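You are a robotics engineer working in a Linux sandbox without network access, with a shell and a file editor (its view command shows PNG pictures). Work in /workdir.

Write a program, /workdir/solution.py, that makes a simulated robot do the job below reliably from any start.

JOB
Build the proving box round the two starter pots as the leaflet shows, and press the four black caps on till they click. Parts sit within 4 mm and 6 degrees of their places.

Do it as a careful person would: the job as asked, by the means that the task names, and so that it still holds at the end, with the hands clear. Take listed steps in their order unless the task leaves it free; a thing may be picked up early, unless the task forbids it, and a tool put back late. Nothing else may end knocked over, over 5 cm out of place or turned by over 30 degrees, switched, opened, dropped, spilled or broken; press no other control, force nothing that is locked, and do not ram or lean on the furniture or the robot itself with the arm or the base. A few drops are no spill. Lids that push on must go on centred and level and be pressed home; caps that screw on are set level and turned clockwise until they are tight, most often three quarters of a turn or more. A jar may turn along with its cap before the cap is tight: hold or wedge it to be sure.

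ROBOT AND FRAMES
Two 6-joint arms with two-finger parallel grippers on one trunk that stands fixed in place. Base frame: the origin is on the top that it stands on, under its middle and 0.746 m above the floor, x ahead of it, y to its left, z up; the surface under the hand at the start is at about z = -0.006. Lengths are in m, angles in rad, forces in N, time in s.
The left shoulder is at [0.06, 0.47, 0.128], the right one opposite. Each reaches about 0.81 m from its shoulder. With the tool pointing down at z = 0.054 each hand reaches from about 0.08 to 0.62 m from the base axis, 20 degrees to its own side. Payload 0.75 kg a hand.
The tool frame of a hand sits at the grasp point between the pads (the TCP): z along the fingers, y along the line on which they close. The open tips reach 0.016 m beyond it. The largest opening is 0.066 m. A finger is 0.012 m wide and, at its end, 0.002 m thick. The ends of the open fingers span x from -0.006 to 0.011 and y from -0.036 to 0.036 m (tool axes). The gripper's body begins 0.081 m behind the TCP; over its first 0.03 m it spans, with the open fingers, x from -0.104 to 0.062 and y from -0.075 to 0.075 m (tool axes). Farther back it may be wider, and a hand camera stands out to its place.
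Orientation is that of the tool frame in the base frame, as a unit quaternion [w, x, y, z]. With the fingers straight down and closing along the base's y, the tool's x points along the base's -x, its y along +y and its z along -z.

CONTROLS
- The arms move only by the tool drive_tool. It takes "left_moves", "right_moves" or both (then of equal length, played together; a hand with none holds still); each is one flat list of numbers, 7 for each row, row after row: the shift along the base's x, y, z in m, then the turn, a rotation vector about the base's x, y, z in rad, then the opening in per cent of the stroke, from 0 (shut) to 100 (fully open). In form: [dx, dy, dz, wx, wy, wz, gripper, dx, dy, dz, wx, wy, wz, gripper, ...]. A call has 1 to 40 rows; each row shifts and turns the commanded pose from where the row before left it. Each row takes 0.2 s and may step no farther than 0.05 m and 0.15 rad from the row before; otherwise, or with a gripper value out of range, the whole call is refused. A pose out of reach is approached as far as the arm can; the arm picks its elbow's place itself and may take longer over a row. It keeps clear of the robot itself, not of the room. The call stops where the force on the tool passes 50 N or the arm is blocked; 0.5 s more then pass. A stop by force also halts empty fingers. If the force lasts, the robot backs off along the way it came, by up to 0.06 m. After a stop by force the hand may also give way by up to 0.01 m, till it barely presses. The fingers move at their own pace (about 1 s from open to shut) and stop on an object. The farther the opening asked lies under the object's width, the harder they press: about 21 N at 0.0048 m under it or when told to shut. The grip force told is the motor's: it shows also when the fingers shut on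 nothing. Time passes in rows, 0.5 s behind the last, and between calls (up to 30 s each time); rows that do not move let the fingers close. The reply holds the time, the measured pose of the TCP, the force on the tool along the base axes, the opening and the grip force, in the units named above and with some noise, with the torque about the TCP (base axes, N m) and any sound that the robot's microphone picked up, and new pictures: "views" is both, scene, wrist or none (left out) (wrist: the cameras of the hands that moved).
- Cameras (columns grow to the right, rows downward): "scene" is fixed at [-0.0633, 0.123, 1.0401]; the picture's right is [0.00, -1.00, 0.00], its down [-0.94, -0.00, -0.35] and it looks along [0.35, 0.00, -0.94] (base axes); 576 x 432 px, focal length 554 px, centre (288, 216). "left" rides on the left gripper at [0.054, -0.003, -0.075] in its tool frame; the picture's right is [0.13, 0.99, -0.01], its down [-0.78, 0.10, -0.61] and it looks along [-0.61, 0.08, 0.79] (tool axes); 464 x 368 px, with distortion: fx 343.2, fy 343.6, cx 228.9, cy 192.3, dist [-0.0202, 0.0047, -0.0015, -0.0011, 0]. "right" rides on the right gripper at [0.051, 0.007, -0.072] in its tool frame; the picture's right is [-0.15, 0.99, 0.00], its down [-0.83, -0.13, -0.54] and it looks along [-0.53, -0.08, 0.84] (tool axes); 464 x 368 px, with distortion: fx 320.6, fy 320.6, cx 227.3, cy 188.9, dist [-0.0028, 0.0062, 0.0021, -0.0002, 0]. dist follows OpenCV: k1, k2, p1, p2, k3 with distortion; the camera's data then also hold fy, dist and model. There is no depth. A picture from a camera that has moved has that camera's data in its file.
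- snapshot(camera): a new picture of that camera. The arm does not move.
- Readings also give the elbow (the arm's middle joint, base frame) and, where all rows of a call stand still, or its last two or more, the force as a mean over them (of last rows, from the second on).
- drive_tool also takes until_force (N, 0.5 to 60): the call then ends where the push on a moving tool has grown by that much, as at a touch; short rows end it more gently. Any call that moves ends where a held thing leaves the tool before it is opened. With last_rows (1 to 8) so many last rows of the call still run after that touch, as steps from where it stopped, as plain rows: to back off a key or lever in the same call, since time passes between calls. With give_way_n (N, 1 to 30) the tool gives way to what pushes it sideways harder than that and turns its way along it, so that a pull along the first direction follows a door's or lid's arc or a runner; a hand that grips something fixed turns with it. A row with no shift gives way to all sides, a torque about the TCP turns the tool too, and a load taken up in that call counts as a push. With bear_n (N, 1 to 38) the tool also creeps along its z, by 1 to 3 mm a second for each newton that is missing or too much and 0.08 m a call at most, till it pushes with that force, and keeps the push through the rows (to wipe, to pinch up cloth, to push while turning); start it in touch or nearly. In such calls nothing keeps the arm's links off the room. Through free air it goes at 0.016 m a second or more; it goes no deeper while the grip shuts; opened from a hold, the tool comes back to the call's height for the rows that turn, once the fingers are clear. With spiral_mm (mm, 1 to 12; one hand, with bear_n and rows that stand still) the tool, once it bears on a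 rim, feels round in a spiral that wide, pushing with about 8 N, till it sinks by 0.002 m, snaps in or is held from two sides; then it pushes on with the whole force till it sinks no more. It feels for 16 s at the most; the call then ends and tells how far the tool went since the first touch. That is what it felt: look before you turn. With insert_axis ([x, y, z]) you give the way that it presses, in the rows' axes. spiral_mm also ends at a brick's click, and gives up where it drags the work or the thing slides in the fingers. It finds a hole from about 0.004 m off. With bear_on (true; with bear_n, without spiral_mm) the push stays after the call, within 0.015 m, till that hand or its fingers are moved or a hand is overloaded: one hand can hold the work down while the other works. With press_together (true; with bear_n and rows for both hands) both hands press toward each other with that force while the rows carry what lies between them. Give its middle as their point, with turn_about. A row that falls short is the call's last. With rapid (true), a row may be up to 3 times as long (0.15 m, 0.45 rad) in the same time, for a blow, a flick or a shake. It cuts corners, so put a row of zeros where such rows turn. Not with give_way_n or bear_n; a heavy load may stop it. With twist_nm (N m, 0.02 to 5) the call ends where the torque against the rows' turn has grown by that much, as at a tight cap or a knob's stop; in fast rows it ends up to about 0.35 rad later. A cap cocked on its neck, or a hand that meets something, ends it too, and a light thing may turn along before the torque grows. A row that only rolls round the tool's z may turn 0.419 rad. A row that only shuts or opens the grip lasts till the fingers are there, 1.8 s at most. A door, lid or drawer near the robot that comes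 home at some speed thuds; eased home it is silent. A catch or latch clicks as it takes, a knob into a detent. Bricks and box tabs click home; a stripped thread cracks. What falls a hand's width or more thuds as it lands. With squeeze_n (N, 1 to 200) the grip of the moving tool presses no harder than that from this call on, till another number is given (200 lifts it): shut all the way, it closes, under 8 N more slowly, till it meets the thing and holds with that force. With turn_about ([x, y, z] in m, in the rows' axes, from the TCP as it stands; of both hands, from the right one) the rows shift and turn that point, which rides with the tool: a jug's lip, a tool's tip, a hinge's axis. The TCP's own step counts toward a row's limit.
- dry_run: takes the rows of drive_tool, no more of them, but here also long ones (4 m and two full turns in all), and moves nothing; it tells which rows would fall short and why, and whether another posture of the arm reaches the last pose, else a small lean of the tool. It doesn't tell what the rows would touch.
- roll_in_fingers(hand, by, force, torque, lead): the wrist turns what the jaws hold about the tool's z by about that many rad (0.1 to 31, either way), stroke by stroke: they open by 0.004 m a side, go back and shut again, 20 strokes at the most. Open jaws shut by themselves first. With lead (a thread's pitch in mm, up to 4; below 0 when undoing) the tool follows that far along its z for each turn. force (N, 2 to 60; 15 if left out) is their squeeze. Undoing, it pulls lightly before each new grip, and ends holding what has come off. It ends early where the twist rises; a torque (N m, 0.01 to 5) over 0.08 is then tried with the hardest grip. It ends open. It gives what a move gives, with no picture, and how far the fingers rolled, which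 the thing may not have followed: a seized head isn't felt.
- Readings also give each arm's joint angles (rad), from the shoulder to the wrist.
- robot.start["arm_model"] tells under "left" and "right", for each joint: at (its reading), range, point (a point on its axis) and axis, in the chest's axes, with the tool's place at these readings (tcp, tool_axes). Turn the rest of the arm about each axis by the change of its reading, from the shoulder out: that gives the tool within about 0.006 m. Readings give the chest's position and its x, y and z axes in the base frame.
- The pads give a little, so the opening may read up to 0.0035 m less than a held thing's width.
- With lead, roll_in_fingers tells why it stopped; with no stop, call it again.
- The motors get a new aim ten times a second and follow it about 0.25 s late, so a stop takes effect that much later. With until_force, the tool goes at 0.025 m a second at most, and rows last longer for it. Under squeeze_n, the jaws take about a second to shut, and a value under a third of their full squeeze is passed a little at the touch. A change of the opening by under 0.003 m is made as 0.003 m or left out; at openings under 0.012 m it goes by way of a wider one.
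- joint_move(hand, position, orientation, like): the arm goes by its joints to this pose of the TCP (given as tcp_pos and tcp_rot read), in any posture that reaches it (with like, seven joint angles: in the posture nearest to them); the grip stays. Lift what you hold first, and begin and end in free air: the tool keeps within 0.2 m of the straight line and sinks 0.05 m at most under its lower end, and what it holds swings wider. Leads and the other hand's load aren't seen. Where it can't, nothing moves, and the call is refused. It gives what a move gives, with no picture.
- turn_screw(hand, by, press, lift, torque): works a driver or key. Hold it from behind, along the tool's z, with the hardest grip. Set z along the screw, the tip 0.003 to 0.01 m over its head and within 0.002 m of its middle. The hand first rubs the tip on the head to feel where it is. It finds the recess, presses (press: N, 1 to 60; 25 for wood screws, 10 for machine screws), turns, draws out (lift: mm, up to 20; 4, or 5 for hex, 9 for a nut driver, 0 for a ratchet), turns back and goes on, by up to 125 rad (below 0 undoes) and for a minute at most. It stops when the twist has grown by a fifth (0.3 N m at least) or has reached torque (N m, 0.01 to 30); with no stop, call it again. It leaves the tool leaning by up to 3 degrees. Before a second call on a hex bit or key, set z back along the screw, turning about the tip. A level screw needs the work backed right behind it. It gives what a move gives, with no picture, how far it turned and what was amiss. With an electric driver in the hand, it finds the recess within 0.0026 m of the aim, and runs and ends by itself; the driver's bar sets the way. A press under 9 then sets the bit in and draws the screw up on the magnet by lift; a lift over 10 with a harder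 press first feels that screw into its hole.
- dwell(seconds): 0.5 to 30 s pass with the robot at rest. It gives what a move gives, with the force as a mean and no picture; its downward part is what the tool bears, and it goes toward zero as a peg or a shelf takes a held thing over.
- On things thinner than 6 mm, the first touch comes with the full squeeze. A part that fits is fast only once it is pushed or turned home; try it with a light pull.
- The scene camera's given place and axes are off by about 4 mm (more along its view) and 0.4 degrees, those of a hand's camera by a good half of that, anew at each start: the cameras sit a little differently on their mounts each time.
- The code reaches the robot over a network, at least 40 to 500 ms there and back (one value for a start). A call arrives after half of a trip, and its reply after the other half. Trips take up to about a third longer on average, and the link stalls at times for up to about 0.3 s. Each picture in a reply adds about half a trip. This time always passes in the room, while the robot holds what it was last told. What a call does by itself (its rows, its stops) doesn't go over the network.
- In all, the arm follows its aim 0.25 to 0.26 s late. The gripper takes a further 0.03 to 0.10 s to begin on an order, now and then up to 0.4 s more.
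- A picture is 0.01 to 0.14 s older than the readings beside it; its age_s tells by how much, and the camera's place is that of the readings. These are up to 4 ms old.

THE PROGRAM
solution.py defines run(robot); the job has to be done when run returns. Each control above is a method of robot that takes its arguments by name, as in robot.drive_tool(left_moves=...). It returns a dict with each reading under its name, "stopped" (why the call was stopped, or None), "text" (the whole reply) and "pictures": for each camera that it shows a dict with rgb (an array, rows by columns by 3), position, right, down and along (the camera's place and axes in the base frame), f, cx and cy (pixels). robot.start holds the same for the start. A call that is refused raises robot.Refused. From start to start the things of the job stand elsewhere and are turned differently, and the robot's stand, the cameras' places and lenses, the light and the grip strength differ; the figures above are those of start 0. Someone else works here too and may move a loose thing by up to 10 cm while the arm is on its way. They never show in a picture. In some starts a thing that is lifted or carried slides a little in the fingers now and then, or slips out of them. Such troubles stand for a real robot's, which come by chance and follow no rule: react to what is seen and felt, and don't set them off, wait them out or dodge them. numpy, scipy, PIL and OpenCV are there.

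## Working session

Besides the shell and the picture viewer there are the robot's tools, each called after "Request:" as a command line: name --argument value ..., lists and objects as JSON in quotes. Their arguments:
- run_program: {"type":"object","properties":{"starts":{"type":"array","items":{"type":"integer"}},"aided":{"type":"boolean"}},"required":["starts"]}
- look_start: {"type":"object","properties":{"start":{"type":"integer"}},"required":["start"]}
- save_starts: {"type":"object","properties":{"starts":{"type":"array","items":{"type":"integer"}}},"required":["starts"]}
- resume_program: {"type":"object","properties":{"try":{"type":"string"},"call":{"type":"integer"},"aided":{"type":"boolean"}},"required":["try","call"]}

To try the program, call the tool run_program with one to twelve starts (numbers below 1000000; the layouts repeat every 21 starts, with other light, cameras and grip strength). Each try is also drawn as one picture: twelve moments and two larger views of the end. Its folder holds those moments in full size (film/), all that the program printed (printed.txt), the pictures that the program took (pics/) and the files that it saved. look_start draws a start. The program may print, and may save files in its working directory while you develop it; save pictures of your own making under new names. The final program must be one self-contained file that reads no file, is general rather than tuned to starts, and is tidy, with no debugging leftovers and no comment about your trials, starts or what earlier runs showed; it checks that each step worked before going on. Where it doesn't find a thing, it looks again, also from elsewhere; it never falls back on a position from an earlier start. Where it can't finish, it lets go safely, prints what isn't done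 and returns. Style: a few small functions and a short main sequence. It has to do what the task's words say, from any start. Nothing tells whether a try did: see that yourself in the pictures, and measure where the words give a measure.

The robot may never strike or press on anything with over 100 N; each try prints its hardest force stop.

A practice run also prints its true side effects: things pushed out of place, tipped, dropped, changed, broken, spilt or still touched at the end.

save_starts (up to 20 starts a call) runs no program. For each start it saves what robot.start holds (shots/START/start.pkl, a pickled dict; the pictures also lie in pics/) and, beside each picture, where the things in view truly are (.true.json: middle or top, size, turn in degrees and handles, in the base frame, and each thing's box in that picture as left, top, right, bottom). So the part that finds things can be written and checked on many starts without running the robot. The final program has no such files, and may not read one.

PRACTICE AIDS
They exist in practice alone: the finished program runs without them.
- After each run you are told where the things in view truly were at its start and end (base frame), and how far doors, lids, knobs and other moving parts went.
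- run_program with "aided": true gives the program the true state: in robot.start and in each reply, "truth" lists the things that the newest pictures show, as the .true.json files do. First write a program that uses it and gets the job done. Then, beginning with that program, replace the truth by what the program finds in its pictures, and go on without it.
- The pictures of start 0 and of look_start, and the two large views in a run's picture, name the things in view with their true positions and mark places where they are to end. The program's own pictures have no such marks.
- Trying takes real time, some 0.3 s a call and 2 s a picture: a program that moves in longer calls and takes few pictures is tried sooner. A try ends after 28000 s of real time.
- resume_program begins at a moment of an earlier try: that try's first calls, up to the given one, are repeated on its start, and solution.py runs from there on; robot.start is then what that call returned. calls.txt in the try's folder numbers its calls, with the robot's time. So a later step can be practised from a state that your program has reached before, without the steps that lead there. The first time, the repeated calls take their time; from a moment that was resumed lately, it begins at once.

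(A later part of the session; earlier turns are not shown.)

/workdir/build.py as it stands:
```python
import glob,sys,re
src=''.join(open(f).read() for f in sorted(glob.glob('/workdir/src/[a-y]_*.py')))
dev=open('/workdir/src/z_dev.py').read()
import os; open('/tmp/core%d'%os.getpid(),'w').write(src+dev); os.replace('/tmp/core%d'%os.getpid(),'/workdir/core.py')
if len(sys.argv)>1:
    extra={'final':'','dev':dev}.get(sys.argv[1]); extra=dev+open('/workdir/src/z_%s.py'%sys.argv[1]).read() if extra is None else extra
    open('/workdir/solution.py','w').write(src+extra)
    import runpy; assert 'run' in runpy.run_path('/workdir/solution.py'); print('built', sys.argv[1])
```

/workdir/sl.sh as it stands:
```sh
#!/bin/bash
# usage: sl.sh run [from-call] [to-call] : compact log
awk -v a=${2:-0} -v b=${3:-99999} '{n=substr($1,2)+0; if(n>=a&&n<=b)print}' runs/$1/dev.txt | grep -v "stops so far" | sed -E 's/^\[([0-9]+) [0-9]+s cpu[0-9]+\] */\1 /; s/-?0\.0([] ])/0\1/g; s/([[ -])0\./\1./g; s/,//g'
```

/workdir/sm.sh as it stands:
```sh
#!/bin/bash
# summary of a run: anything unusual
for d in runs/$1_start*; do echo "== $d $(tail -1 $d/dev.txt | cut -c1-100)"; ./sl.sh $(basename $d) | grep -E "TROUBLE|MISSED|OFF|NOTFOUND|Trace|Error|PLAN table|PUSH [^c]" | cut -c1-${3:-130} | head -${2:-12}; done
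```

```bash
cd /workdir && cat src/e_arm.py src/f_plan.py
```

```text
# ---------------------------------------------------------------- the arms

SLACK = np.array([0.3 * MM] * 3 + [0.0015] * 3)
PLAY = np.array([5.2, 4.6, 4.5, 3, 3, 5]) / 1000
JUMP = np.array([4, 6, 5.5, 6, 7, 8]) / 1000
STIFFNESS = np.array([43, 225, 215, 78, 48, 10.4])
LOWEST = np.array([-2.0, -1.2, 0.5, -2.0, 0.25, -2.95])
HIGHEST = np.array([2.0, 1.17, 2.7, 2.0, 2.12, 2.95])
RESERVE = np.array([0.1, 0.04, 0.14, 0.1, 0.06, 0.1])
STROKE, ALOFT, RESISTANCE = 0.066, 0.33, 22
PINCH, TIP = np.array([[3, 0, 10], [3, 0, 17]]) * MM


class ArmModel:
    """Where an arm, its fingers and its camera truly are."""

    def __init__(self, world, name, start):
        self.world, self.name = world, name
        model = start["arm_model"][name]
        self.shoulder = np.add(model["point"][1], (0, 0, start["chest position"][2]))
        sign = np.sign(model["axis"][0][2])
        self.signs = np.array([sign, 1, 1, sign, 1, sign])
        self.errors = Numbers(world, np.zeros(12), [0.015, 0.015, 0.025, 0.04, 0.03, 0.03] + [0.003] * 3 + [0.01] * 3)
        self.posture = Posture(self.shoulder, self.errors, self.readings(start))
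        self.slack = Link(world, spread=SLACK)
        self.hand = Body(world, [self, self.slack])
        mount = inverse(tool_pose(self.shoulder, self.posture.readings)) @ camera_pose(start["pictures"][name])
        self.mount = Link(world, mount, [2 * MM, 2 * MM, 3 * MM] + [0.005] * 3)
        self.read(start)
        world.arms.append(self)

    def extend(self, pose, motion):
        return self.posture.extend(pose, motion)

    def readings(self, reply):
        """The joint angles, refined by the tool's position, which is told more finely."""
        angles = np.delete(reply[self.name + "_joint angles"], 2) * self.signs
        position = tool_pose(self.shoulder, angles)[:3, 3]
        rates = jacobian(self.shoulder, angles, position)[:3]
        return angles + rates.T @ np.linalg.solve(rates @ rates.T + 0.01 * np.eye(3),
                                                  reply[self.name + "_tcp_pos"] - position)

    def read(self, reply):
        readings = self.readings(reply)
        kept = math.exp(-norm(readings - self.posture.readings) / 0.5)
        self.world.covariance[self.slack.slot] *= kept
        self.world.covariance[:, self.slack.slot] *= kept
        self.slack.value = stepped(frame(), kept * difference(self.slack.value, frame()))
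        self.slack.loosen(SLACK * math.sqrt(1 - kept ** 2))
        self.posture = Posture(self.shoulder, self.errors, readings)
        self.gap, self.force = reply[self.name + "_finger_gap"], np.array(reply[self.name + "_ft_force"])
        frames = joint_frames(self.shoulder, self.posture.angles)
        self.limbs = [Body(self.world, [Offset(frames[joint])], shape) for joint, shape in LIMBS.items()]
        self.limbs += self.fingers_at(self.posture, self.slack)

    def fingers_at(self, *chain):
        return [Body(self.world, [*chain, Offset(frame(side * self.gap / 2 * EY))], shape)
                for side, shape in FINGERS.items()]

    def as_read(self, angles):
        readings = angles + self.posture.readings - self.posture.angles
        return readings + angles - Posture(self.shoulder, self.errors, readings).angles

    def solve(self, pose):
        """The true joint angles for a pose of the tool, or None. The last of their range is kept for a held part."""
        angles, reserve = joint_angles(self.shoulder, pose), RESERVE * bool(self.held)
        within = angles is not None and (np.maximum(LOWEST - angles, angles - HIGHEST) < reserve).all()
        return angles if within else None

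    def view_of(self, picture, lasting=False):
        """The picture as a view. A lasting view stays valid when the arm has moved on."""
        slack = self.slack
        if lasting:
            slack = Link(self.world, self.slack.value)
            slack.derive(self.slack.rows())
        self.view = View(self, slack, picture)
        return self.view


class Arm(ArmModel):
    """Drives an arm whose joints sag, trail their aims, and move in small jumps."""

    def __init__(self, robot, world, name):
        super().__init__(world, name, robot.start)
        self.robot, self.held, self.opening = robot, None, STROKE
        self.aim = tool_pose(self.shoulder, self.aim_for(self.posture.readings))
        self.view_of(robot.start["pictures"][name])
        self.intent, self.stops = [], []
        self.home = self.solve(frame((0.3, 0.95 * self.shoulder[1], ALOFT), DOWN))

    @property
    def other(self):
        return next(arm for arm in self.world.arms if arm is not self)

    def aim_for(self, readings, ways=0):
        """The aim under which joints that go these ways (-1 to 1) come to rest at these readings."""
        torques = gravity_torques(self.shoulder, readings)
        return readings + (PLAY + 0.0008 * abs(torques)) * ways - 0.0026 * torques

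    def look(self, lasting=False):
        return self.view_of(self.send([], views="wrist")["pictures"][self.name], lasting)

    def send(self, aims, **options):
        """Leads the aim through these joint angles, a row or more for each."""
        rows, percent = [], 100 * self.opening / STROKE
        for pose in (tool_pose(self.shoulder, angles) for angles in aims):
            step = difference(pose, self.aim)
            count = 1 + int(max(norm(step[:3]) / 0.049, norm(step[3:]) / 0.149))
            rows += [[*(step / count).tolist(), percent]] * count
            self.aim = pose
        rows.append([0, 0, 0, 0, 0, 0, percent])
        for first in range(0, len(rows), 40):
            reply = self.robot.drive_tool(**{self.name + "_moves": sum(rows[first:first + 40], [])}, **options)
            self.heed(reply)
        return reply

    def heed(self, reply):
        gap, sounds = self.gap, str(reply.get("heard"))
        for arm in self.world.arms:
            arm.read(reply)
        self.world.clicks += sounds.count("snap") + sounds.count("click") - sounds.count("pop")
        slipped = self.held and (self.gap < min(0.7 * MM, gap - MM) or "left the tool" in reply["text"])
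        if slipped or reply["stopped"] or "out of reach" in reply["text"]:
            self.aim = tool_pose(self.shoulder, self.aim_for(self.posture.readings))
            if slipped:
                part, self.held = self.held, None
                raise self.world.lose(part, "it slipped out of the fingers")
            self.stops.append(self.posture.angles)
            raise Trouble(f"the {self.name} arm was stopped: {reply['stopped'] or 'out of reach'}")

    def follow(self, path, free=True):
        """Goes through true joint angles. In free air, where the joints end tells where the aim truly is."""
        before = last = self.posture.readings
        ways, aims = np.zeros(6), []
        for goal in map(self.as_read, path):
            ways, last = np.clip(ways + (goal - last) / 0.0015, -1, 1), goal
            aims.append(self.aim_for(goal, ways))
        self.send(aims)
        if free:
            now = self.posture.readings
            possible = np.clip(aims[-1], self.aim_for(now, -1.3), self.aim_for(now, 1.3))
            likely = np.where((abs(ways) > 0.9) & (abs(now - before) > 0.001), self.aim_for(now, ways), possible)
            self.aim = tool_pose(self.shoulder, aims[-1] + np.clip(0.4 * (likely - aims[-1]), -0.02, 0.02))

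    def traverse(self, path):
        """Follows a way through free air. Where it is stopped, the arm goes back the way it came."""
        way, stops = np.vstack([self.posture.angles, path]), len(self.stops)
        try:
            self.follow(path)
        finally:
            if len(self.stops) > stops:
                self.follow(way[norm(way - self.posture.angles, axis=1).argmin()::-1])

    def glide(self, goal, pace=12 * MM, free=True):
        """Moves the hand along a straight line, slowing down at the end."""
        start, unslack = self.hand.pose, inverse(self.slack.value)
        step = difference(goal, start)
        length = max(norm(step[:3]), 0.15 * norm(step[3:]))
        path = [joint_angles(self.shoulder, stepped(start, share * step) @ unslack) for share in eased(length / pace)]
        if any(angles is None for angles in path):
            raise Trouble("out of reach")
        self.follow(path, free)

    def settle_at(self, goal, point, tolerances, height=0.0, tries=4, yaw=0.0):
        """Corrects the hand till a point of it is where a dip by height would bring it to goal.

        The tolerances hold along and about the base axes turned by yaw. It gives up where something resists.
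        """
        scales = np.kron(np.eye(2), rot(-EZ * yaw)) / tolerances[:, None]
        for _ in range(tries):
            pose, angles = self.hand.pose @ frame(point), self.posture.angles
            rates, weights = jacobian(self.shoulder, angles, pose[:3, 3]), np.eye(6)
            weights[:, 2] = -rates[:, 1] / rates[2, 1]
            error = weights @ difference(goal @ frame(point), pose) - (0, 0, height, 0, 0, 0)
            if norm(scales @ error) < 1 or self.force @ unit(error[:3]) < -RESISTANCE:
                break
            self.follow([angles + surest_step(scales @ weights @ rates, scales @ error)])

    def dip(self, depth, point, further=0.0):
        """Lowers a point of the hand by the shoulder alone, so that the other joints stay put, then on plumb."""
        angles = self.posture.angles
        rates = jacobian(self.shoulder, angles, apply(self.hand.pose, point))
        swing, plumb = -np.eye(6)[1] / rates[2, 1], -np.linalg.inv(rates)[:, 2]
        stages = (depth + further) * eased(abs(depth + further) / (5 * MM))
        self.follow([angles + min(stage, depth) * swing + max(stage - depth, 0) * plumb for stage in stages],
                    free=False)

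    def bear(self, hardest, point):
        """Lets a point of the hand push straight down, harder and harder till a click is heard, and eases off."""
        rest, clicks = self.aim_for(self.posture.readings), self.world.clicks
        give = -jacobian(self.shoulder, self.posture.angles, apply(self.hand.pose, point))[2] / STIFFNESS
        for force in np.arange(3, hardest + 1, 3):
            self.send([rest + force * give])
            if self.world.clicks != clicks:
                break
        self.send([rest + 0.6 * force * give, rest + 0.3 * force * give, self.aim_for(self.posture.readings)])

    def open_to(self, opening):
        self.opening = min(opening, STROKE)
        self.send([])


def surest_step(rates, error):
    """The step that mends an error best, given that each joint that moves adds an error of its own."""
    choices = []
    for used in list(itertools.product((0, 1), repeat=6))[1:]:
        step = np.linalg.solve((rates * used).T @ (rates * used) + 100 * np.eye(6), error @ rates * used)
        scatter = used * (0.002 ** 2 + 0.5 * np.maximum(JUMP - abs(step), 0) ** 2)
        choices.append((norm(rates @ step - error) ** 2 + (rates ** 2 @ scatter).sum(), step))
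    return min(choices, key=lambda choice: choice[0])[1]


def eased(rows):
    """Shares of a way that takes so many rows at full pace, with a soft start and end."""
    count = 1 + int(1.5 * rows + min(2 * rows, 1.5))
    return (1 - np.cos(np.pi * np.arange(1, count + 1) / count)) / 2


# ---------------------------------------------------------------- finding ways and viewpoints

POLE = 0.035  # The room taken by the scene camera's pole, which rises from the origin and leans back.
FOOT = (0.11, 0.075)  # The radius and the height of the room that an arm keeps clear round its own foot.
TOO_CROWDED = 0.8


def arm_cloud(arm, angles, gap):
    """Points all over an arm in some posture, and the room that each of them should have."""
    frames = joint_frames(arm.shoulder, angles)
    fingers = np.vstack([shape.cloud + side * gap / 2 * EY for side, shape in FINGERS.items()])
    limbs = np.vstack([apply(frames[joint], shape.cloud) for joint, shape in LIMBS.items()])
    wanted = np.r_[4 * MM - 0.1 * fingers[:, 2], np.minimum(0.11 * norm(limbs - frames[6][:3, 3], axis=1), 30 * MM)]
    return np.vstack([apply(frames[6], fingers), limbs]), wanted


def holders(world):
    """Points on each of the holders from which a part has been taken."""
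    return [apply(body.origin, HOLDER.cloud) for body in world.bodies if racked(body.shape, body.origin)]


class Room:
    """All that an arm and what it holds must keep off."""

    def __init__(self, arm, ignore=None):
        world, other = arm.world, arm.other
        postures = [other.home] if ignore else [other.posture.angles, *other.intent]
        clouds = [body.cloud() for body in world.bodies if body not in (ignore, arm.held)] + holders(world)
        self.arm, self.floor = arm, world.table.pose[2, 3] + MAT_TOP * MM * world.scale
        self.things = cKDTree(np.vstack(clouds + [-EZ]), balanced_tree=False)
        self.other = cKDTree(np.vstack([arm_cloud(other, angles, other.gap)[0] for angles in postures]))
        self.load = np.zeros((0, 3)) if ignore or not arm.held else apply(inverse(arm.hand.pose), arm.held.cloud()[::3])

    def near(self, part, pose):
        """The same room, with a lower floor if the part rests on the bare table in this pose."""
        room = copy.copy(self)
        room.floor = min(self.floor, apply(pose, part.shape.corners * part.scale)[:, 2].min())
        return room

    def crowding(self, angles, gap, extra=0.0):
        """0 where the arm has all the room it wants, 1 where it touches something."""
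        (points, wanted), tool = arm_cloud(self.arm, angles, gap), tool_pose(self.arm.shoulder, angles)
        if points[:, 2].min() < self.floor - MM:
            return 1.0
        points = np.vstack([points, apply(tool, self.load)])
        wanted = np.r_[wanted, np.full(len(self.load), 5 * MM)] + extra
        off_foot = (np.c_[norm((points - self.arm.shoulder)[:, :2], axis=1), points[:, 2]] - FOOT).max(1)
        room = np.minimum.reduce([self.things.query(points, distance_upper_bound=0.035 + extra)[0] - MM,
                                  self.other.query(points, distance_upper_bound=0.06 + extra)[0] - 0.025,
                                  0.7 * (points[:, 2] - self.floor) + 0.5 * MM,
                                  np.where(norm(points - tool[:3, 3], axis=1) < 0.2, 0.7 * off_foot, 1),
                                  np.hypot(np.maximum(points[:, 0], 0), points[:, 1]) - POLE])
        return max(1 - (room / wanted).min(), self.misgiving(angles, points, wanted))

    def misgiving(self, angles, points, wanted):
        """The crowding by what may be there: in unseen room, where clutter shows, or where the arm was stopped."""
        world, cells = self.arm.world, (points - CELLS[0, 0, 0]).T / CELL
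        unknown, clutter = (np.maximum(1 - map_coordinates(room, cells, order=1, mode="nearest") / wanted, 0).sum()
                            for room in (world.off_unknown, world.off_clutter))
        stops = [0.78 - norm(angles - stop) ** 2 for stop in self.arm.stops]
        return max(0.68 * unknown / (unknown + 10), 0.78 * clutter / (clutter + 1), *stops)


def joint_path(arm, corners, pace=1.0):
    """Rows that lead through these postures."""
    corners = np.array(corners)
    lengths = [max(norm(step[:3] * (0.5, 0.45, 0.35)) / 0.045, norm(difference(*poses)[3:]) / 0.13,
                   abs(step).max() / 0.2)
               for step, poses in zip(np.diff(corners, axis=0),
                                      itertools.pairwise(tool_pose(arm.shoulder, angles) for angles in corners))]
    marks = np.r_[0, np.cumsum(lengths)] / pace + 1e-9 * np.arange(len(corners))
    return np.array([np.interp(eased(marks[-1]) * marks[-1], marks, column) for column in corners.T]).T


def lifted(arm, angles, height, inward):
    """The posture with the wrist higher up and nearer to the shoulder."""
    pose = raised(tool_pose(arm.shoulder, angles), height)
    for pull in np.arange(inward, inward + 0.2, 0.02):
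        above = joint_angles(arm.shoulder, frame(-pull * rot(EZ * angles[0])[:, 0]) @ pose)
        if above is not None and above[2] > LOWEST[2]:
            above[3:] += np.round((angles - above)[3:] / (2 * np.pi)) * 2 * np.pi
            return np.clip(above, LOWEST, HIGHEST)
    return angles


def path_crowding(room, path, limit):
    places = np.array([tool_pose(room.arm.shoulder, angles)[:3, 3] for angles in path])
    from_ends = np.minimum(norm(places - places[0], axis=1), norm(places - places[-1], axis=1))
    worst = 0.0
    for angles, distance in zip(path, from_ends):
        if worst < limit and distance > 5 * MM:
            worst = max(worst, room.crowding(angles, max(room.arm.gap, room.arm.opening), min(0.3 * distance, 20 * MM)))
    return worst


def clear_way(arm, goal, tries):
    """The lowest clear way to a posture, or None. A narrow way is gone slowly."""
    room, start = Room(arm), arm.posture.angles
    rise = tool_pose(arm.shoulder, goal)[2, 3] - arm.hand.pose[2, 3]
    best, least = None, TOO_CROWDED
    for attempt in range(tries):
        height = min(0.03 * attempt, RANDOM.uniform(0.1, 0.25))
        inward = RANDOM.uniform(0, 0.15, 2) * (attempt > 4) * (RANDOM.random(2) < 0.6)
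        aside = (np.clip(start + RANDOM.normal(0, (0.3, 0.1, 0.1, 0.3, 0.3, 0.5)), LOWEST, HIGHEST)
                 if attempt > 30 else start)
        corners = [start, aside, lifted(arm, aside, max(height + min(rise, 0), 0) + max(rise, 0), inward[0]),
                   lifted(arm, goal, max(height - max(rise, 0), 0) - min(rise, 0), inward[1]), goal]
        crowding = path_crowding(room, joint_path(arm, corners), least)
        if crowding < least:
            best, least = joint_path(arm, corners, 1 if crowding < 0.55 else 0.3), crowding
        if least <= 0.01 * attempt:
            break
    return best


def reach_any(arm, goals):
    """Takes the empty hand to the first of a few postures to which there is a clear way."""
    arm.opening = STROKE
    for goal in itertools.islice(goals, 6):
        path = clear_way(arm, goal, 20)
        if path is not None:
            arm.traverse(path)
            return True
    return False


def travel(arm, goal):
    path = None if goal is None else clear_way(arm, goal, 120)
    if path is None:
        if Room(arm).crowding(arm.posture.angles, STROKE) > TOO_CROWDED:
            arm.glide(raised(arm.hand.pose, 0.03))
        raise Trouble(f"no clear way for the {arm.name} arm")
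    arm.traverse(path)


def park(arm):
    arm.intent = []
    if abs(arm.home - arm.posture.angles).max() > 0.1:
        travel(arm, arm.home)


def make_room(arm):
    """Parks the other arm; where this one stands in its way, this one goes first."""
    try:
        park(arm.other)
    except Trouble:
        park(arm)
        park(arm.other)


def viewpoints(arm, focus, distances, slopes, tries=600):
    """Clear postures from which the hand's camera has focus before it, beyond the fingertips."""
    room, sight = Room(arm), unit(np.array([-0.6, 0, 0.8]))
    for _ in range(tries):
        axes = (rot(EZ * RANDOM.uniform(0, 2 * np.pi)) @ rot(EY * RANDOM.uniform(*slopes) * DEG)
                @ rot(EZ * RANDOM.uniform(0, 2 * np.pi)) @ DOWN @ rot(EY * math.asin(0.6)))
        angles = arm.solve(frame(focus - axes @ (sight * RANDOM.uniform(*distances) + arm.mount.value[:3, 3]), axes))
        if angles is not None and abs(angles[3]) < 1.4 and room.crowding(angles, STROKE, 15 * MM) == 0:
            yield angles


def doubt(part, seat, view=None):
    """How far off the part's feet may lie against what they go into, once the view has been used."""
    world, rows, guides = part.world, [], [guide.part for guide, _ in seat.guides] or [seat.ground]
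    for point in apply(part.pose, part.feet):
        motion = part.motion() - min(guides, key=lambda body: norm(body.pose[:3, 3] - point)).motion()
        rows.append((motion[:3] + np.cross(motion[3:].T, point).T) * [[1], [1], [0.3]])
    rows = np.vstack(rows)
    variance = np.einsum("ij,ij", rows @ world.covariance, rows)
    if view:
        modes = free_modes([view], [part, *seat.landmarks])
        precision = np.eye(modes.shape[1])
        for _, edges in expected_edges([view], [part, *seat.landmarks], modes):
            precision += edges.rates.T * edges.precision @ edges.rates
        rows = rows @ modes
        variance -= np.einsum("ij,ij", rows - rows @ np.linalg.inv(precision), rows)
    return math.sqrt(max(variance, 0) / len(part.feet))


def watch(arm, part, seat):
    """Takes the arm to where its camera tells most about the part's place against the seat."""
    def promise(angles):
        view, posture = copy.copy(arm.view), Posture(arm.shoulder, arm.errors, arm.as_read(angles))
        view.chain = [posture, arm.slack, arm.mount]
        view.robot = arm.fingers_at(posture) + arm.other.limbs
        return doubt(part, seat, view) * (1 + 0.03 * norm(angles - arm.posture.angles))

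    focus = (part.middle + part.pose[:3, 3]) / 2
    return any(reach_any(arm, sorted(itertools.islice(viewpoints(arm, focus, distances, (15, 80)), 25), key=promise))
               for distances in ((0.17, 0.3), (0.3, 0.5)))
```

```bash
cd /workdir && python3 build.py dev && (time python3 fake.py 4) 2>&1 | tail -8 | cut -c1-200; df -h /workdir | tail -1; du -sh runs
```

```text
built dev
The box is built and its four caps are pressed on.
4  water dish L0.72 0 | pot shelf L0.01 0 | rye pot L0.00 0 | wheat pot L0.00 0 | post 1 L0.04 8 | post 2 R0.26 23 | post 4 L0.26 23 | post 3 R0.61 38 | Lend panel L0.16 15 | Rend panel L1.10 45 | fro


real	1m0.781s
user	0m59.927s
sys	0m0.191s
/dev/vda        252G   14G   68G  18% /
12G	runs
```

Request:
run_program --starts '[64,66,46,68,30,32,33,34,35,58]'

```text
start 64: the program ran to its end; ended at 1764 s after 754 calls; force stops 0; side effects: none; picture: runs/028_start64/film.png
truly, at the start (base frame, m): proving box base middle [0.341, 0.166, 0.012], turned -92.0 degrees; water dish middle [0.248, 0.526, 0.012], turned -70.0 degrees; pot shelf middle [0.341, 0.509, 0.029], turned -92.0 degrees; rye starter pot middle [0.244, 0.373, 0.035], turned -92.0 degrees; wheat starter pot middle [0.337, 0.37, 0.035], turned -92.0 degrees; corner post middle [0.29, -0.013, 0.072], turned -92.0 degrees; corner post middle [0.288, -0.083, 0.072], turned -2.0 degrees; corner post middle [0.286, -0.152, 0.072], turned -92.0 degrees; corner post middle [0.289, -0.2, 0.072], turned -178.0 degrees; window pane middle [0.42, -0.072, 0.054], turned -92.0 degrees; end panel middle [0.354, -0.034, 0.054], turned -92.0 degrees; window pane middle [0.481, -0.074, 0.054], turned -92.0 degrees; end panel middle [0.351, -0.162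, 0.054], turned -92.0 degrees; proving box lid middle [0.452, 0.448, 0.021], turned 88.0 degrees; dial thermometer middle [0.356, -0.248, 0.021], turned 97.0 degrees; post cap middle [0.222, -0.011, 0.013], turned -92.0 degrees
truly, at the end (base frame, m): proving box base middle [0.341, 0.166, 0.012], turned -92.0 degrees; corner post middle [0.293, 0.254, 0.076], turned -92.0 degrees; corner post middle [0.395, 0.252, 0.076], turned 179.0 degrees; corner post middle [0.288, 0.081, 0.076], turned -2.0 degrees; window pane middle [0.29, 0.168, 0.074], turned -91.0 degrees; end panel middle [0.344, 0.253, 0.074], turned -2.0 degrees; proving box lid middle [0.341, 0.166, 0.142], turned -92.0 degrees; dial thermometer middle [0.373, 0.165, 0.118], turned -46.0 degrees; post cap middle [0.293, 0.254, 0.142], turned -67.0 degrees; post cap middle [0.395, 0.252, 0.142], turned -37.0 degrees; post cap middle [0.288, 0.081, 0.142], turned -67.0 degrees; post cap middle [0.39, 0.078, 0.142], turned 137.0 degrees; thick bleach bottle middle [0.498, -0.425, 0.127], turned 111.0 degrees; lid board middle [0.364, 0.451, -0.001], turned -92.0 degrees; tumbler middle [0.291, 0.721, 0.04], turned -17.0 degrees
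The box is built and its four caps are pressed on.

start 66: the program ran to its end; ended at 2052 s after 815 calls; force stops 0; side effects: none; picture: runs/028_start66/film.png
truly, at the start (base frame, m): proving box base middle [0.334, 0.169, 0.016], turned -98.0 degrees; water dish middle [0.287, 0.535, 0.017], turned -76.0 degrees; pot shelf middle [0.373, 0.508, 0.032], turned -98.0 degrees; rye starter pot middle [0.266, 0.385, 0.038], turned -98.0 degrees; wheat starter pot middle [0.354, 0.372, 0.038], turned -98.0 degrees; corner post middle [0.266, -0.018, 0.071], turned -96.0 degrees; corner post middle [0.259, -0.081, 0.071], turned -6.0 degrees; corner post middle [0.253, -0.144, 0.071], turned -96.0 degrees; corner post middle [0.246, -0.207, 0.071], turned 174.0 degrees; window pane middle [0.383, -0.081, 0.054], turned -96.0 degrees; end panel middle [0.326, -0.042, 0.054], turned -96.0 degrees; window pane middle [0.439, -0.087, 0.054], turned -96.0 degrees; end panel middle [0.314, -0.158, 0.054], turned -96.0 degrees; proving box lid middle [0.479, 0.416, 0.025], turned 83.0 degrees; dial thermometer middle [0.325, -0.333, 0.026], turned -80.0 degrees; post cap middle [0.204, -0.011, 0.017], turned -96.0 degrees
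truly, at the end (base frame, m): proving box base middle [0.334, 0.169, 0.016], turned -98.0 degrees; corner post middle [0.298, 0.254, 0.075], turned -97.0 degrees; corner post middle [0.391, 0.24, 0.075], turned 172.0 degrees; corner post middle [0.368, 0.083, 0.075], turned 82.0 degrees; corner post middle [0.276, 0.097, 0.075], turned -8.0 degrees; end panel middle [0.345, 0.247, 0.073], turned -8.0 degrees; window pane middle [0.287, 0.175, 0.073], turned -98.0 degrees; proving box lid middle [0.334, 0.168, 0.135], turned -98.0 degrees; dial thermometer middle [0.361, 0.165, 0.113], turned -1.0 degrees; post cap middle [0.298, 0.254, 0.135], turned -54.0 degrees; post cap middle [0.368, 0.083, 0.135], turned -6.0 degrees; post cap middle [0.391, 0.24, 0.135], turned 143.0 degrees; post cap middle [0.276, 0.097, 0.135], turned 138.0 degrees; lid board middle [0.389, 0.449, 0.004], turned -98.0 degrees; kitchen roll middle [0.157, 0.717, 0.114], turned -43.0 degrees
The box is built and its four caps are pressed on.

start 46: the program ran to its end; ended at 1918 s after 794 calls; force stops 1, the hardest at 52 N; side effects: none; picture: runs/028_start46/film.png
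truly, at the start (base frame, m): proving box base middle [0.344, 0.176, 0.012], turned -88.0 degrees; water dish middle [0.217, 0.52, 0.013], turned -87.0 degrees; pot shelf middle [0.321, 0.524, 0.031], turned -88.0 degrees; rye starter pot middle [0.234, 0.366, 0.037], turned -88.0 degrees; wheat starter pot middle [0.327, 0.369, 0.037], turned -88.0 degrees; corner post middle [0.303, -0.006, 0.073], turned -88.0 degrees; corner post middle [0.306, -0.076, 0.073], turned 2.0 degrees; corner post middle [0.308, -0.146, 0.073], turned -88.0 degrees; corner post middle [0.311, -0.216, 0.073], turned -171.0 degrees; window pane middle [0.428, -0.047, 0.054], turned -95.0 degrees; end panel middle [0.369, -0.023, 0.054], turned -88.0 degrees; window pane middle [0.494, -0.078, 0.054], turned -68.0 degrees; end panel middle [0.374, -0.152, 0.054], turned -88.0 degrees; proving box lid middle [0.436, 0.464, 0.022], turned 92.0 degrees; dial thermometer middle [0.497, -0.24, 0.021], turned -133.0 degrees; post cap middle [0.234, -0.008, 0.013], turned -88.0 degrees
truly, at the end (base frame, m): proving box base middle [0.344, 0.176, 0.012], turned -88.0 degrees; water dish middle [0.344, 0.175, 0.034], turned 92.0 degrees; pot shelf middle [0.343, 0.176, 0.051], turned -88.0 degrees; wheat starter pot middle [0.345, 0.137, 0.082], turned -87.0 degrees; corner post middle [0.392, 0.265, 0.077], turned -178.0 degrees; corner post middle [0.295, 0.086, 0.077], turned 2.0 degrees; corner post middle [0.398, 0.09, 0.077], turned 93.0 degrees; window pane middle [0.292, 0.173, 0.075], turned 92.0 degrees; end panel middle [0.341, 0.264, 0.075], turned 2.0 degrees; window pane middle [0.395, 0.178, 0.075], turned -88.0 degrees; end panel middle [0.347, 0.088, 0.075], turned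 2.0 degrees; proving box lid middle [0.344, 0.176, 0.144], turned -88.0 degrees; dial thermometer middle [0.375, 0.177, 0.12], turned 175.0 degrees; post cap middle [0.289, 0.261, 0.144], turned -96.0 degrees; post cap middle [0.392, 0.265, 0.144], turned -68.0 degrees; post cap middle [0.398, 0.09, 0.144], turned 174.0 degrees
The box is built and its four caps are pressed on.

start 68: the program ran to its end; ended at 1856 s after 770 calls; force stops 0; side effects: none; picture: runs/028_start68/film.png
truly, at the start (base frame, m): proving box base middle [0.349, 0.179, 0.01], turned -92.0 degrees; water dish middle [0.252, 0.551, 0.011], turned 90.0 degrees; pot shelf middle [0.351, 0.524, 0.028], turned -92.0 degrees; rye starter pot middle [0.253, 0.383, 0.034], turned -92.0 degrees; wheat starter pot middle [0.346, 0.38, 0.034], turned -92.0 degrees; corner post middle [0.298, -0.003, 0.069], turned -92.0 degrees; corner post middle [0.295, -0.071, 0.069], turned -2.0 degrees; corner post middle [0.293, -0.138, 0.069], turned -92.0 degrees; corner post middle [0.313, -0.188, 0.069], turned -172.0 degrees; window pane middle [0.423, -0.061, 0.051], turned -92.0 degrees; end panel middle [0.36, -0.024, 0.051], turned -92.0 degrees; window pane middle [0.483, -0.063, 0.051], turned -92.0 degrees; end panel middle [0.356, -0.148, 0.051], turned -92.0 degrees; proving box lid middle [0.462, 0.46, 0.02], turned -97.0 degrees; dial thermometer middle [0.413, -0.223, 0.019], turned 167.0 degrees; post cap middle [0.231, -0.001, 0.011], turned -92.0 degrees
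truly, at the end (base frame, m): proving box base middle [0.349, 0.179, 0.01], turned -92.0 degrees; pot shelf middle [0.348, 0.18, 0.047], turned -92.0 degrees; corner post middle [0.401, 0.262, 0.073], turned 178.0 degrees; corner post middle [0.302, 0.265, 0.073], turned -92.0 degrees; corner post middle [0.296, 0.096, 0.073], turned -2.0 degrees; corner post middle [0.395, 0.093, 0.073], turned 88.0 degrees; window pane middle [0.299, 0.182, 0.071], turned -92.0 degrees; end panel middle [0.352, 0.264, 0.071], turned -2.0 degrees; window pane middle [0.398, 0.178, 0.071], turned -92.0 degrees; end panel middle [0.346, 0.095, 0.071], turned -2.0 degrees; proving box lid middle [0.349, 0.179, 0.137], turned -92.0 degrees; dial thermometer middle [0.379, 0.179, 0.114], turned -109.0 degrees; post cap middle [0.302, 0.265, 0.137], turned -74.0 degrees; post cap middle [0.401, 0.262, 0.137], turned -76.0 degrees; post cap middle [0.296, 0.096, 0.137], turned 61.0 degrees; post cap middle [0.395, 0.093, 0.137], turned 72.0 degrees
The box is built and its four caps are pressed on.

start 30: the program ran to its end; ended at 2087 s after 837 calls; force stops 0; side effects: none; picture: runs/028_start30/film.png
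truly, at the start (base frame, m): proving box base middle [0.338, 0.2, 0.012], turned -89.0 degrees; water dish middle [0.197, 0.55, 0.013], turned 125.0 degrees; pot shelf middle [0.321, 0.545, 0.03], turned -89.0 degrees; rye starter pot middle [0.23, 0.397, 0.036], turned -89.0 degrees; wheat starter pot middle [0.324, 0.399, 0.036], turned -89.0 degrees; corner post middle [0.296, 0.018, 0.072], turned -89.0 degrees; corner post middle [0.298, -0.051, 0.072], turned 1.0 degrees; corner post middle [0.299, -0.121, 0.072], turned -89.0 degrees; corner post middle [0.301, -0.19, 0.072], turned -80.0 degrees; window pane middle [0.428, -0.034, 0.054], turned -89.0 degrees; end panel middle [0.361, 0.0, 0.054], turned -89.0 degrees; window pane middle [0.489, -0.033, 0.054], turned -89.0 degrees; end panel middle [0.364, -0.127, 0.054], turned -89.0 degrees; proving box lid middle [0.435, 0.487, 0.022], turned 91.0 degrees; dial thermometer middle [0.434, -0.159, 0.021], turned -47.0 degrees; post cap middle [0.228, 0.016, 0.013], turned -89.0 degrees
truly, at the end (base frame, m): proving box base middle [0.338, 0.2, 0.012], turned -89.0 degrees; corner post middle [0.387, 0.288, 0.076], turned -179.0 degrees; corner post middle [0.391, 0.115, 0.076], turned 91.0 degrees; corner post middle [0.285, 0.285, 0.076], turned -89.0 degrees; corner post middle [0.29, 0.112, 0.076], turned 1.0 degrees; window pane middle [0.389, 0.201, 0.074], turned -89.0 degrees; end panel middle [0.34, 0.113, 0.074], turned 2.0 degrees; window pane middle [0.287, 0.199, 0.074], turned 91.0 degrees; proving box lid middle [0.338, 0.2, 0.142], turned -88.0 degrees; dial thermometer middle [0.369, 0.201, 0.119], turned -33.0 degrees; post cap middle [0.285, 0.285, 0.142], turned -58.0 degrees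; post cap middle [0.391, 0.115, 0.142], turned 41.0 degrees; post cap middle [0.387, 0.288, 0.142], turned -177.0 degrees; post cap middle [0.29, 0.112, 0.142], turned -171.0 degrees; lid board middle [0.347, 0.485, -0.001], turned -89.0 degrees
The box is built and its four caps are pressed on.

start 32: the program ran to its end; ended at 1796 s after 766 calls; force stops 0; side effects: none; picture: runs/028_start32/film.png
truly, at the start (base frame, m): proving box base middle [0.342, 0.145, 0.011], turned -91.0 degrees; water dish middle [0.206, 0.509, 0.012], turned -56.0 degrees; pot shelf middle [0.336, 0.492, 0.028], turned -91.0 degrees; rye starter pot middle [0.242, 0.344, 0.034], turned -91.0 degrees; wheat starter pot middle [0.334, 0.343, 0.034], turned -91.0 degrees; corner post middle [0.297, -0.041, 0.068], turned -91.0 degrees; corner post middle [0.296, -0.107, 0.068], turned -1.0 degrees; corner post middle [0.296, -0.172, 0.068], turned -91.0 degrees; corner post middle [0.295, -0.238, 0.068], turned 179.0 degrees; window pane middle [0.42, -0.095, 0.05], turned -91.0 degrees; end panel middle [0.358, -0.06, 0.05], turned -91.0 degrees; window pane middle [0.478, -0.095, 0.05], turned -91.0 degrees; end panel middle [0.357, -0.181, 0.05], turned -91.0 degrees; proving box lid middle [0.447, 0.429, 0.021], turned 89.0 degrees; dial thermometer middle [0.112, -0.232, 0.021], turned -169.0 degrees; post cap middle [0.232, -0.04, 0.012], turned -91.0 degrees
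truly, at the end (base frame, m): proving box base middle [0.342, 0.145, 0.011], turned -91.0 degrees; pot shelf middle [0.342, 0.144, 0.047], turned -91.0 degrees; wheat starter pot middle [0.341, 0.108, 0.076], turned -91.0 degrees; corner post middle [0.294, 0.227, 0.071], turned -91.0 degrees; corner post middle [0.391, 0.227, 0.071], turned 180.0 degrees; corner post middle [0.293, 0.064, 0.071], turned -1.0 degrees; corner post middle [0.389, 0.063, 0.071], turned 89.0 degrees; window pane middle [0.39, 0.145, 0.069], turned -91.0 degrees; end panel middle [0.342, 0.227, 0.069], turned 0.0 degrees; window pane middle [0.293, 0.146, 0.069], turned -90.0 degrees; end panel middle [0.341, 0.063, 0.069], turned -1.0 degrees; proving box lid middle [0.342, 0.145, 0.134], turned -91.0 degrees; dial thermometer middle [0.372, 0.144, 0.111], turned -89.0 degrees; post cap middle [0.294, 0.227, 0.134], turned -61.0 degrees; post cap middle [0.391, 0.227, 0.134], turned -42.0 degrees; post cap middle [0.389, 0.063, 0.134], turned -113.0 degrees
The box is built and its four caps are pressed on.

start 33: the program ran to its end; ended at 1503 s after 686 calls; force stops 0; side effects: none; picture: runs/028_start33/film.png
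truly, at the start (base frame, m): proving box base middle [0.304, -0.087, 0.01], turned -76.0 degrees; water dish middle [0.098, 0.235, 0.01], turned 62.0 degrees; pot shelf middle [0.208, 0.247, 0.027], turned -76.0 degrees; rye starter pot middle [0.151, 0.077, 0.032], turned -76.0 degrees; wheat starter pot middle [0.245, 0.101, 0.032], turned -76.0 degrees; corner post middle [0.307, -0.278, 0.068], turned -76.0 degrees; corner post middle [0.324, -0.342, 0.068], turned 14.0 degrees; corner post middle [0.34, -0.406, 0.068], turned -76.0 degrees; corner post middle [0.357, -0.471, 0.068], turned -166.0 degrees; window pane middle [0.442, -0.298, 0.05], turned -76.0 degrees; end panel middle [0.372, -0.28, 0.05], turned -76.0 degrees; window pane middle [0.499, -0.283, 0.05], turned -76.0 degrees; end panel middle [0.402, -0.399, 0.05], turned -76.0 degrees; proving box lid middle [0.348, 0.205, 0.019], turned 103.0 degrees; dial thermometer middle [0.536, -0.468, 0.019], turned -126.0 degrees; post cap middle [0.244, -0.294, 0.011], turned -76.0 degrees
truly, at the end (base frame, m): proving box base middle [0.304, -0.087, 0.01], turned -76.0 degrees; pot shelf middle [0.304, -0.087, 0.047], turned 104.0 degrees; corner post middle [0.277, -0.18, 0.072], turned 14.0 degrees; corner post middle [0.372, -0.155, 0.072], turned 105.0 degrees; corner post middle [0.236, -0.019, 0.072], turned -75.0 degrees; corner post middle [0.331, 0.006, 0.072], turned -166.0 degrees; end panel middle [0.283, -0.007, 0.07], turned -165.0 degrees; window pane middle [0.257, -0.098, 0.07], turned -76.0 degrees; proving box lid middle [0.304, -0.087, 0.135], turned -76.0 degrees; dial thermometer middle [0.332, -0.081, 0.112], turned -146.0 degrees; post cap middle [0.331, 0.006, 0.135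], turned -120.0 degrees; post cap middle [0.372, -0.155, 0.135], turned -65.0 degrees; post cap middle [0.277, -0.18, 0.135], turned -132.0 degrees; post cap middle [0.236, -0.019, 0.135], turned 13.0 degrees; furniture polish can middle [0.404, 0.52, 0.101], turned 113.0 degrees; pane board middle [0.388, -0.362, 0.014], turned -76.0 degrees
The box is built and its four caps are pressed on.

start 34: the program ran to its end; ended at 2174 s after 898 calls; force stops 0; side effects: none; picture: runs/028_start34/film.png
truly, at the start (base frame, m): proving box base middle [0.348, -0.126, 0.011], turned -78.0 degrees; water dish middle [0.132, 0.179, 0.013], turned -43.0 degrees; pot shelf middle [0.265, 0.214, 0.03], turned -78.0 degrees; rye starter pot middle [0.205, 0.042, 0.035], turned -78.0 degrees; wheat starter pot middle [0.297, 0.061, 0.035], turned -78.0 degrees; corner post middle [0.342, -0.315, 0.07], turned -78.0 degrees; corner post middle [0.356, -0.381, 0.07], turned 12.0 degrees; corner post middle [0.37, -0.447, 0.07], turned -78.0 degrees; corner post middle [0.384, -0.513, 0.07], turned -168.0 degrees; window pane middle [0.478, -0.341, 0.052], turned -78.0 degrees; end panel middle [0.408, -0.32, 0.052], turned -78.0 degrees; window pane middle [0.537, -0.328, 0.052], turned -78.0 degrees; end panel middle [0.433, -0.442, 0.052], turned -78.0 degrees; proving box lid middle [0.401, 0.168, 0.022], turned 102.0 degrees; dial thermometer middle [0.57, -0.506, 0.01], turned 24.0 degrees; post cap middle [0.277, -0.329, 0.012], turned -78.0 degrees
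truly, at the end (base frame, m): proving box base middle [0.348, -0.126, 0.011], turned -78.0 degrees; pot shelf middle [0.348, -0.125, 0.049], turned 102.0 degrees; corner post middle [0.281, -0.053, 0.074], turned -78.0 degrees; corner post middle [0.414, -0.199, 0.074], turned 102.0 degrees; corner post middle [0.317, -0.219, 0.074], turned 12.0 degrees; corner post middle [0.379, -0.033, 0.074], turned -168.0 degrees; window pane middle [0.299, -0.137, 0.072], turned -78.0 degrees; end panel middle [0.329, -0.043, 0.072], turned -168.0 degrees; end panel middle [0.365, -0.209, 0.072], turned 12.0 degrees; proving box lid middle [0.347, -0.125, 0.138], turned -78.0 degrees; dial thermometer middle [0.377, -0.12, 0.115], turned -147.0 degrees; post cap middle [0.379, -0.033, 0.138], turned -147.0 degrees; post cap middle [0.317, -0.219, 0.138], turned 127.0 degrees; post cap middle [0.281, -0.053, 0.138], turned -20.0 degrees; post cap middle [0.414, -0.199, 0.138], turned -72.0 degrees; washing-up liquid middle [0.157, -0.643, 0.106], turned -155.0 degrees
The box is built and its four caps are pressed on.

start 35: the program ran to its end; ended at 1820 s after 753 calls; force stops 0; side effects: none; picture: runs/028_start35/film.png
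truly, at the start (base frame, m): proving box base middle [0.353, 0.132, 0.016], turned -100.0 degrees; water dish middle [0.283, 0.543, 0.016], turned 59.0 degrees; pot shelf middle [0.405, 0.476, 0.033], turned -100.0 degrees; rye starter pot middle [0.288, 0.342, 0.039], turned -100.0 degrees; wheat starter pot middle [0.378, 0.326, 0.039], turned -100.0 degrees; corner post middle [0.276, -0.038, 0.076], turned -100.0 degrees; corner post middle [0.264, -0.107, 0.076], turned -10.0 degrees; corner post middle [0.251, -0.175, 0.076], turned -100.0 degrees; corner post middle [0.26, -0.235, 0.076], turned 172.0 degrees; window pane middle [0.395, -0.116, 0.058], turned -100.0 degrees; end panel middle [0.336, -0.069, 0.058], turned -100.0 degrees; window pane middle [0.455, -0.127, 0.058], turned -100.0 degrees; end panel middle [0.313, -0.194, 0.058], turned -100.0 degrees; proving box lid middle [0.509, 0.393, 0.025], turned 80.0 degrees; dial thermometer middle [0.41, -0.232, 0.025], turned 99.0 degrees; post cap middle [0.209, -0.026, 0.017], turned -100.0 degrees
truly, at the end (base frame, m): proving box base middle [0.353, 0.132, 0.016], turned -100.0 degrees; corner post middle [0.418, 0.208, 0.08], turned 170.0 degrees; corner post middle [0.318, 0.226, 0.08], turned -100.0 degrees; corner post middle [0.288, 0.056, 0.08], turned -10.0 degrees; end panel middle [0.368, 0.217, 0.078], turned -10.0 degrees; window pane middle [0.303, 0.142, 0.078], turned -100.0 degrees; proving box lid middle [0.353, 0.132, 0.146], turned -100.0 degrees; dial thermometer middle [0.383, 0.127, 0.123], turned 172.0 degrees; post cap middle [0.318, 0.226, 0.146], turned -132.0 degrees; post cap middle [0.288, 0.056, 0.146], turned -108.0 degrees; post cap middle [0.388, 0.038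, 0.146], turned 61.0 degrees; post cap middle [0.418, 0.208, 0.146], turned 60.0 degrees; washing-up liquid middle [0.383, -0.44, 0.111], turned -41.0 degrees; kitchen roll middle [0.369, 0.695, 0.113], turned 2.0 degrees; lid board middle [0.418, 0.41, 0.003], turned -100.0 degrees; pane board middle [0.318, -0.152, 0.021], turned -100.0 degrees
The box is built and its four caps are pressed on.

start 58: the program ran to its end; ended at 1777 s after 691 calls; force stops 0; side effects: none; picture: runs/028_start58/film.png
truly, at the start (base frame, m): proving box base middle [0.304, 0.109, 0.007], turned -104.0 degrees; water dish middle [0.197, 0.492, -0.002], turned 89.0 degrees; pot shelf middle [0.377, 0.442, 0.024], turned -104.0 degrees; rye starter pot middle [0.255, 0.333, 0.03], turned -104.0 degrees; wheat starter pot middle [0.344, 0.311, 0.03], turned -104.0 degrees; corner post middle [0.218, -0.063, 0.063], turned -104.0 degrees; corner post middle [0.203, -0.126, 0.063], turned -14.0 degrees; corner post middle [0.187, -0.189, 0.063], turned -104.0 degrees; corner post middle [0.171, -0.252, 0.063], turned 166.0 degrees; window pane middle [0.325, -0.142, 0.046], turned -104.0 degrees; end panel middle [0.273, -0.095, 0.046], turned -104.0 degrees; window pane middle [0.381, -0.156, 0.046], turned -104.0 degrees; end panel middle [0.244, -0.211, 0.046], turned -104.0 degrees; proving box lid middle [0.479, 0.367, 0.017], turned 77.0 degrees; dial thermometer middle [0.252, -0.306, 0.015], turned 112.0 degrees; post cap middle [0.156, -0.047, 0.008], turned -104.0 degrees
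truly, at the end (base frame, m): proving box base middle [0.304, 0.109, 0.007], turned -104.0 degrees; corner post middle [0.371, 0.177, 0.067], turned 166.0 degrees; corner post middle [0.277, 0.2, 0.067], turned -104.0 degrees; corner post middle [0.238, 0.042, 0.067], turned -14.0 degrees; corner post middle [0.331, 0.019, 0.067], turned 76.0 degrees; window pane middle [0.258, 0.121, 0.065], turned 76.0 degrees; end panel middle [0.324, 0.188, 0.065], turned -14.0 degrees; end panel middle [0.284, 0.03, 0.065], turned -14.0 degrees; proving box lid middle [0.305, 0.108, 0.129], turned -104.0 degrees; dial thermometer middle [0.332, 0.101, 0.107], turned -173.0 degrees; post cap middle [0.277, 0.2, 0.129], turned -15.0 degrees; post cap middle [0.371, 0.177, 0.129], turned -83.0 degrees; post cap middle [0.331, 0.019, 0.129], turned -28.0 degrees; post cap middle [0.238, 0.042, 0.129], turned -14.0 degrees; washing-up liquid middle [0.437, -0.509, 0.103], turned 132.0 degrees; lid board middle [0.387, 0.382, -0.005], turned -104.0 degrees
The box is built and its four caps are pressed on.
```

```bash
cd /workdir && mkdir -p bak/r28 && cp src/*.py bak/r28/ && ./sm.sh 028 14 150; ls runs/028_start46; cat runs/028_start46/printed.txt | tail -5 | cut -c1-300
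```

```text
== runs/028_start30 [837 2087s cpu143] END []
244 MISSED [4.6 2.3 16.1][.3 -.9 .4]
408 MISSED [.1 -11.9 95.6][-9.4 -1.1 -.5]
615 TROUBLE the fingers missed it @ lose<pick<move<fill
782 PLAN table right .13 lean 90 [450.2 -134.9 22.2]
== runs/028_start32 [766 1796s cpu160] END []
77 TROUBLE it sits badly in the fingers @ bring_over<place<move<fill
79 TROUBLE it sits badly in the fingers @ bring_over<place<move<fill
179 TROUBLE it slipped out of the fingers @ lose<heed<send<follow<traverse<travel
712 PLAN table left 1.56 lean 127 [113.6 -231.1 48.5]
== runs/028_start33 [686 1503s cpu103] END []
403 MISSED [-1.7 .3 94.1][-.2 .6 .7]
== runs/028_start34 [898 2174s cpu129] END []
69 NOTFOUND PANE  [55 37 34 31 22] [536.0 -333.9 50.5]t2
374 MISSED [.8 1.2 97.9][.5 -.6 -.4]
520 TROUBLE the fingers missed it @ lose<pick<move<fill
543 TROUBLE the fingers missed it @ lose<pick<move<fill
557 NOTFOUND PANE (False False) [37 34 32 31]
557 NOTFOUND PANE (True False) [35 28 27 26]
575 TROUBLE the fingers missed it @ lose<pick<move<fill
626 PLAN table left .02 lean 0 [403.9 165.1 2.1]
== runs/028_start35 [753 1820s cpu125] END []
== runs/028_start46 [794 1918s cpu138] END []
136 TROUBLE the left arm was stopped: stopped in row 2 (left hand): the force on the tool passed its limit at 52 N (the readings are from after the st
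148 TROUBLE it is not where it was @ lose<check_on<approach<pick<move
329 MISSED [-1.9 2.6 15.9][.3 .2 -.7]
337 MISSED [-.7 .9 14.7][-.4 -1.4 .5]
770 MISSED [1.2 -.5 40.2][.1 -1.2 .2]
== runs/028_start58 [691 1777s cpu128] END []
== runs/028_start64 [754 1764s cpu129] END []
712 TROUBLE it is not where it was @ lose<check_on<approach<pick<move
== runs/028_start66 [815 2052s cpu191] END []
154 TROUBLE it is not where it was @ lose<check_on<approach<pick<move
435 MISSED [6.5 -.2 87.9][-.7 -3.0 -.6]
495 MISSED [7.6 1.8 86.8][-.6 -3.6 .4]
748 PLAN table right 1.41 lean 142 [319.0 -331.9 56.2]
== runs/028_start68 [770 1856s cpu170] END []
255 MISSED [-1.4 2.8 15.9][.2 -.6 .3]
522 TROUBLE it is not where it was @ lose<check_on<approach<pick<move
703 PLAN table right 2.00 lean 135 [409.1 -247.4 17.8]
740 FINAL table OFF [-2.0 2.5 .9][-.2 -.1 -.9] doubt .42
calls.pkl
calls.txt
dev.txt
film
film.png
fits
pics
printed.txt
solution.py
The box is built and its four caps are pressed on.
```

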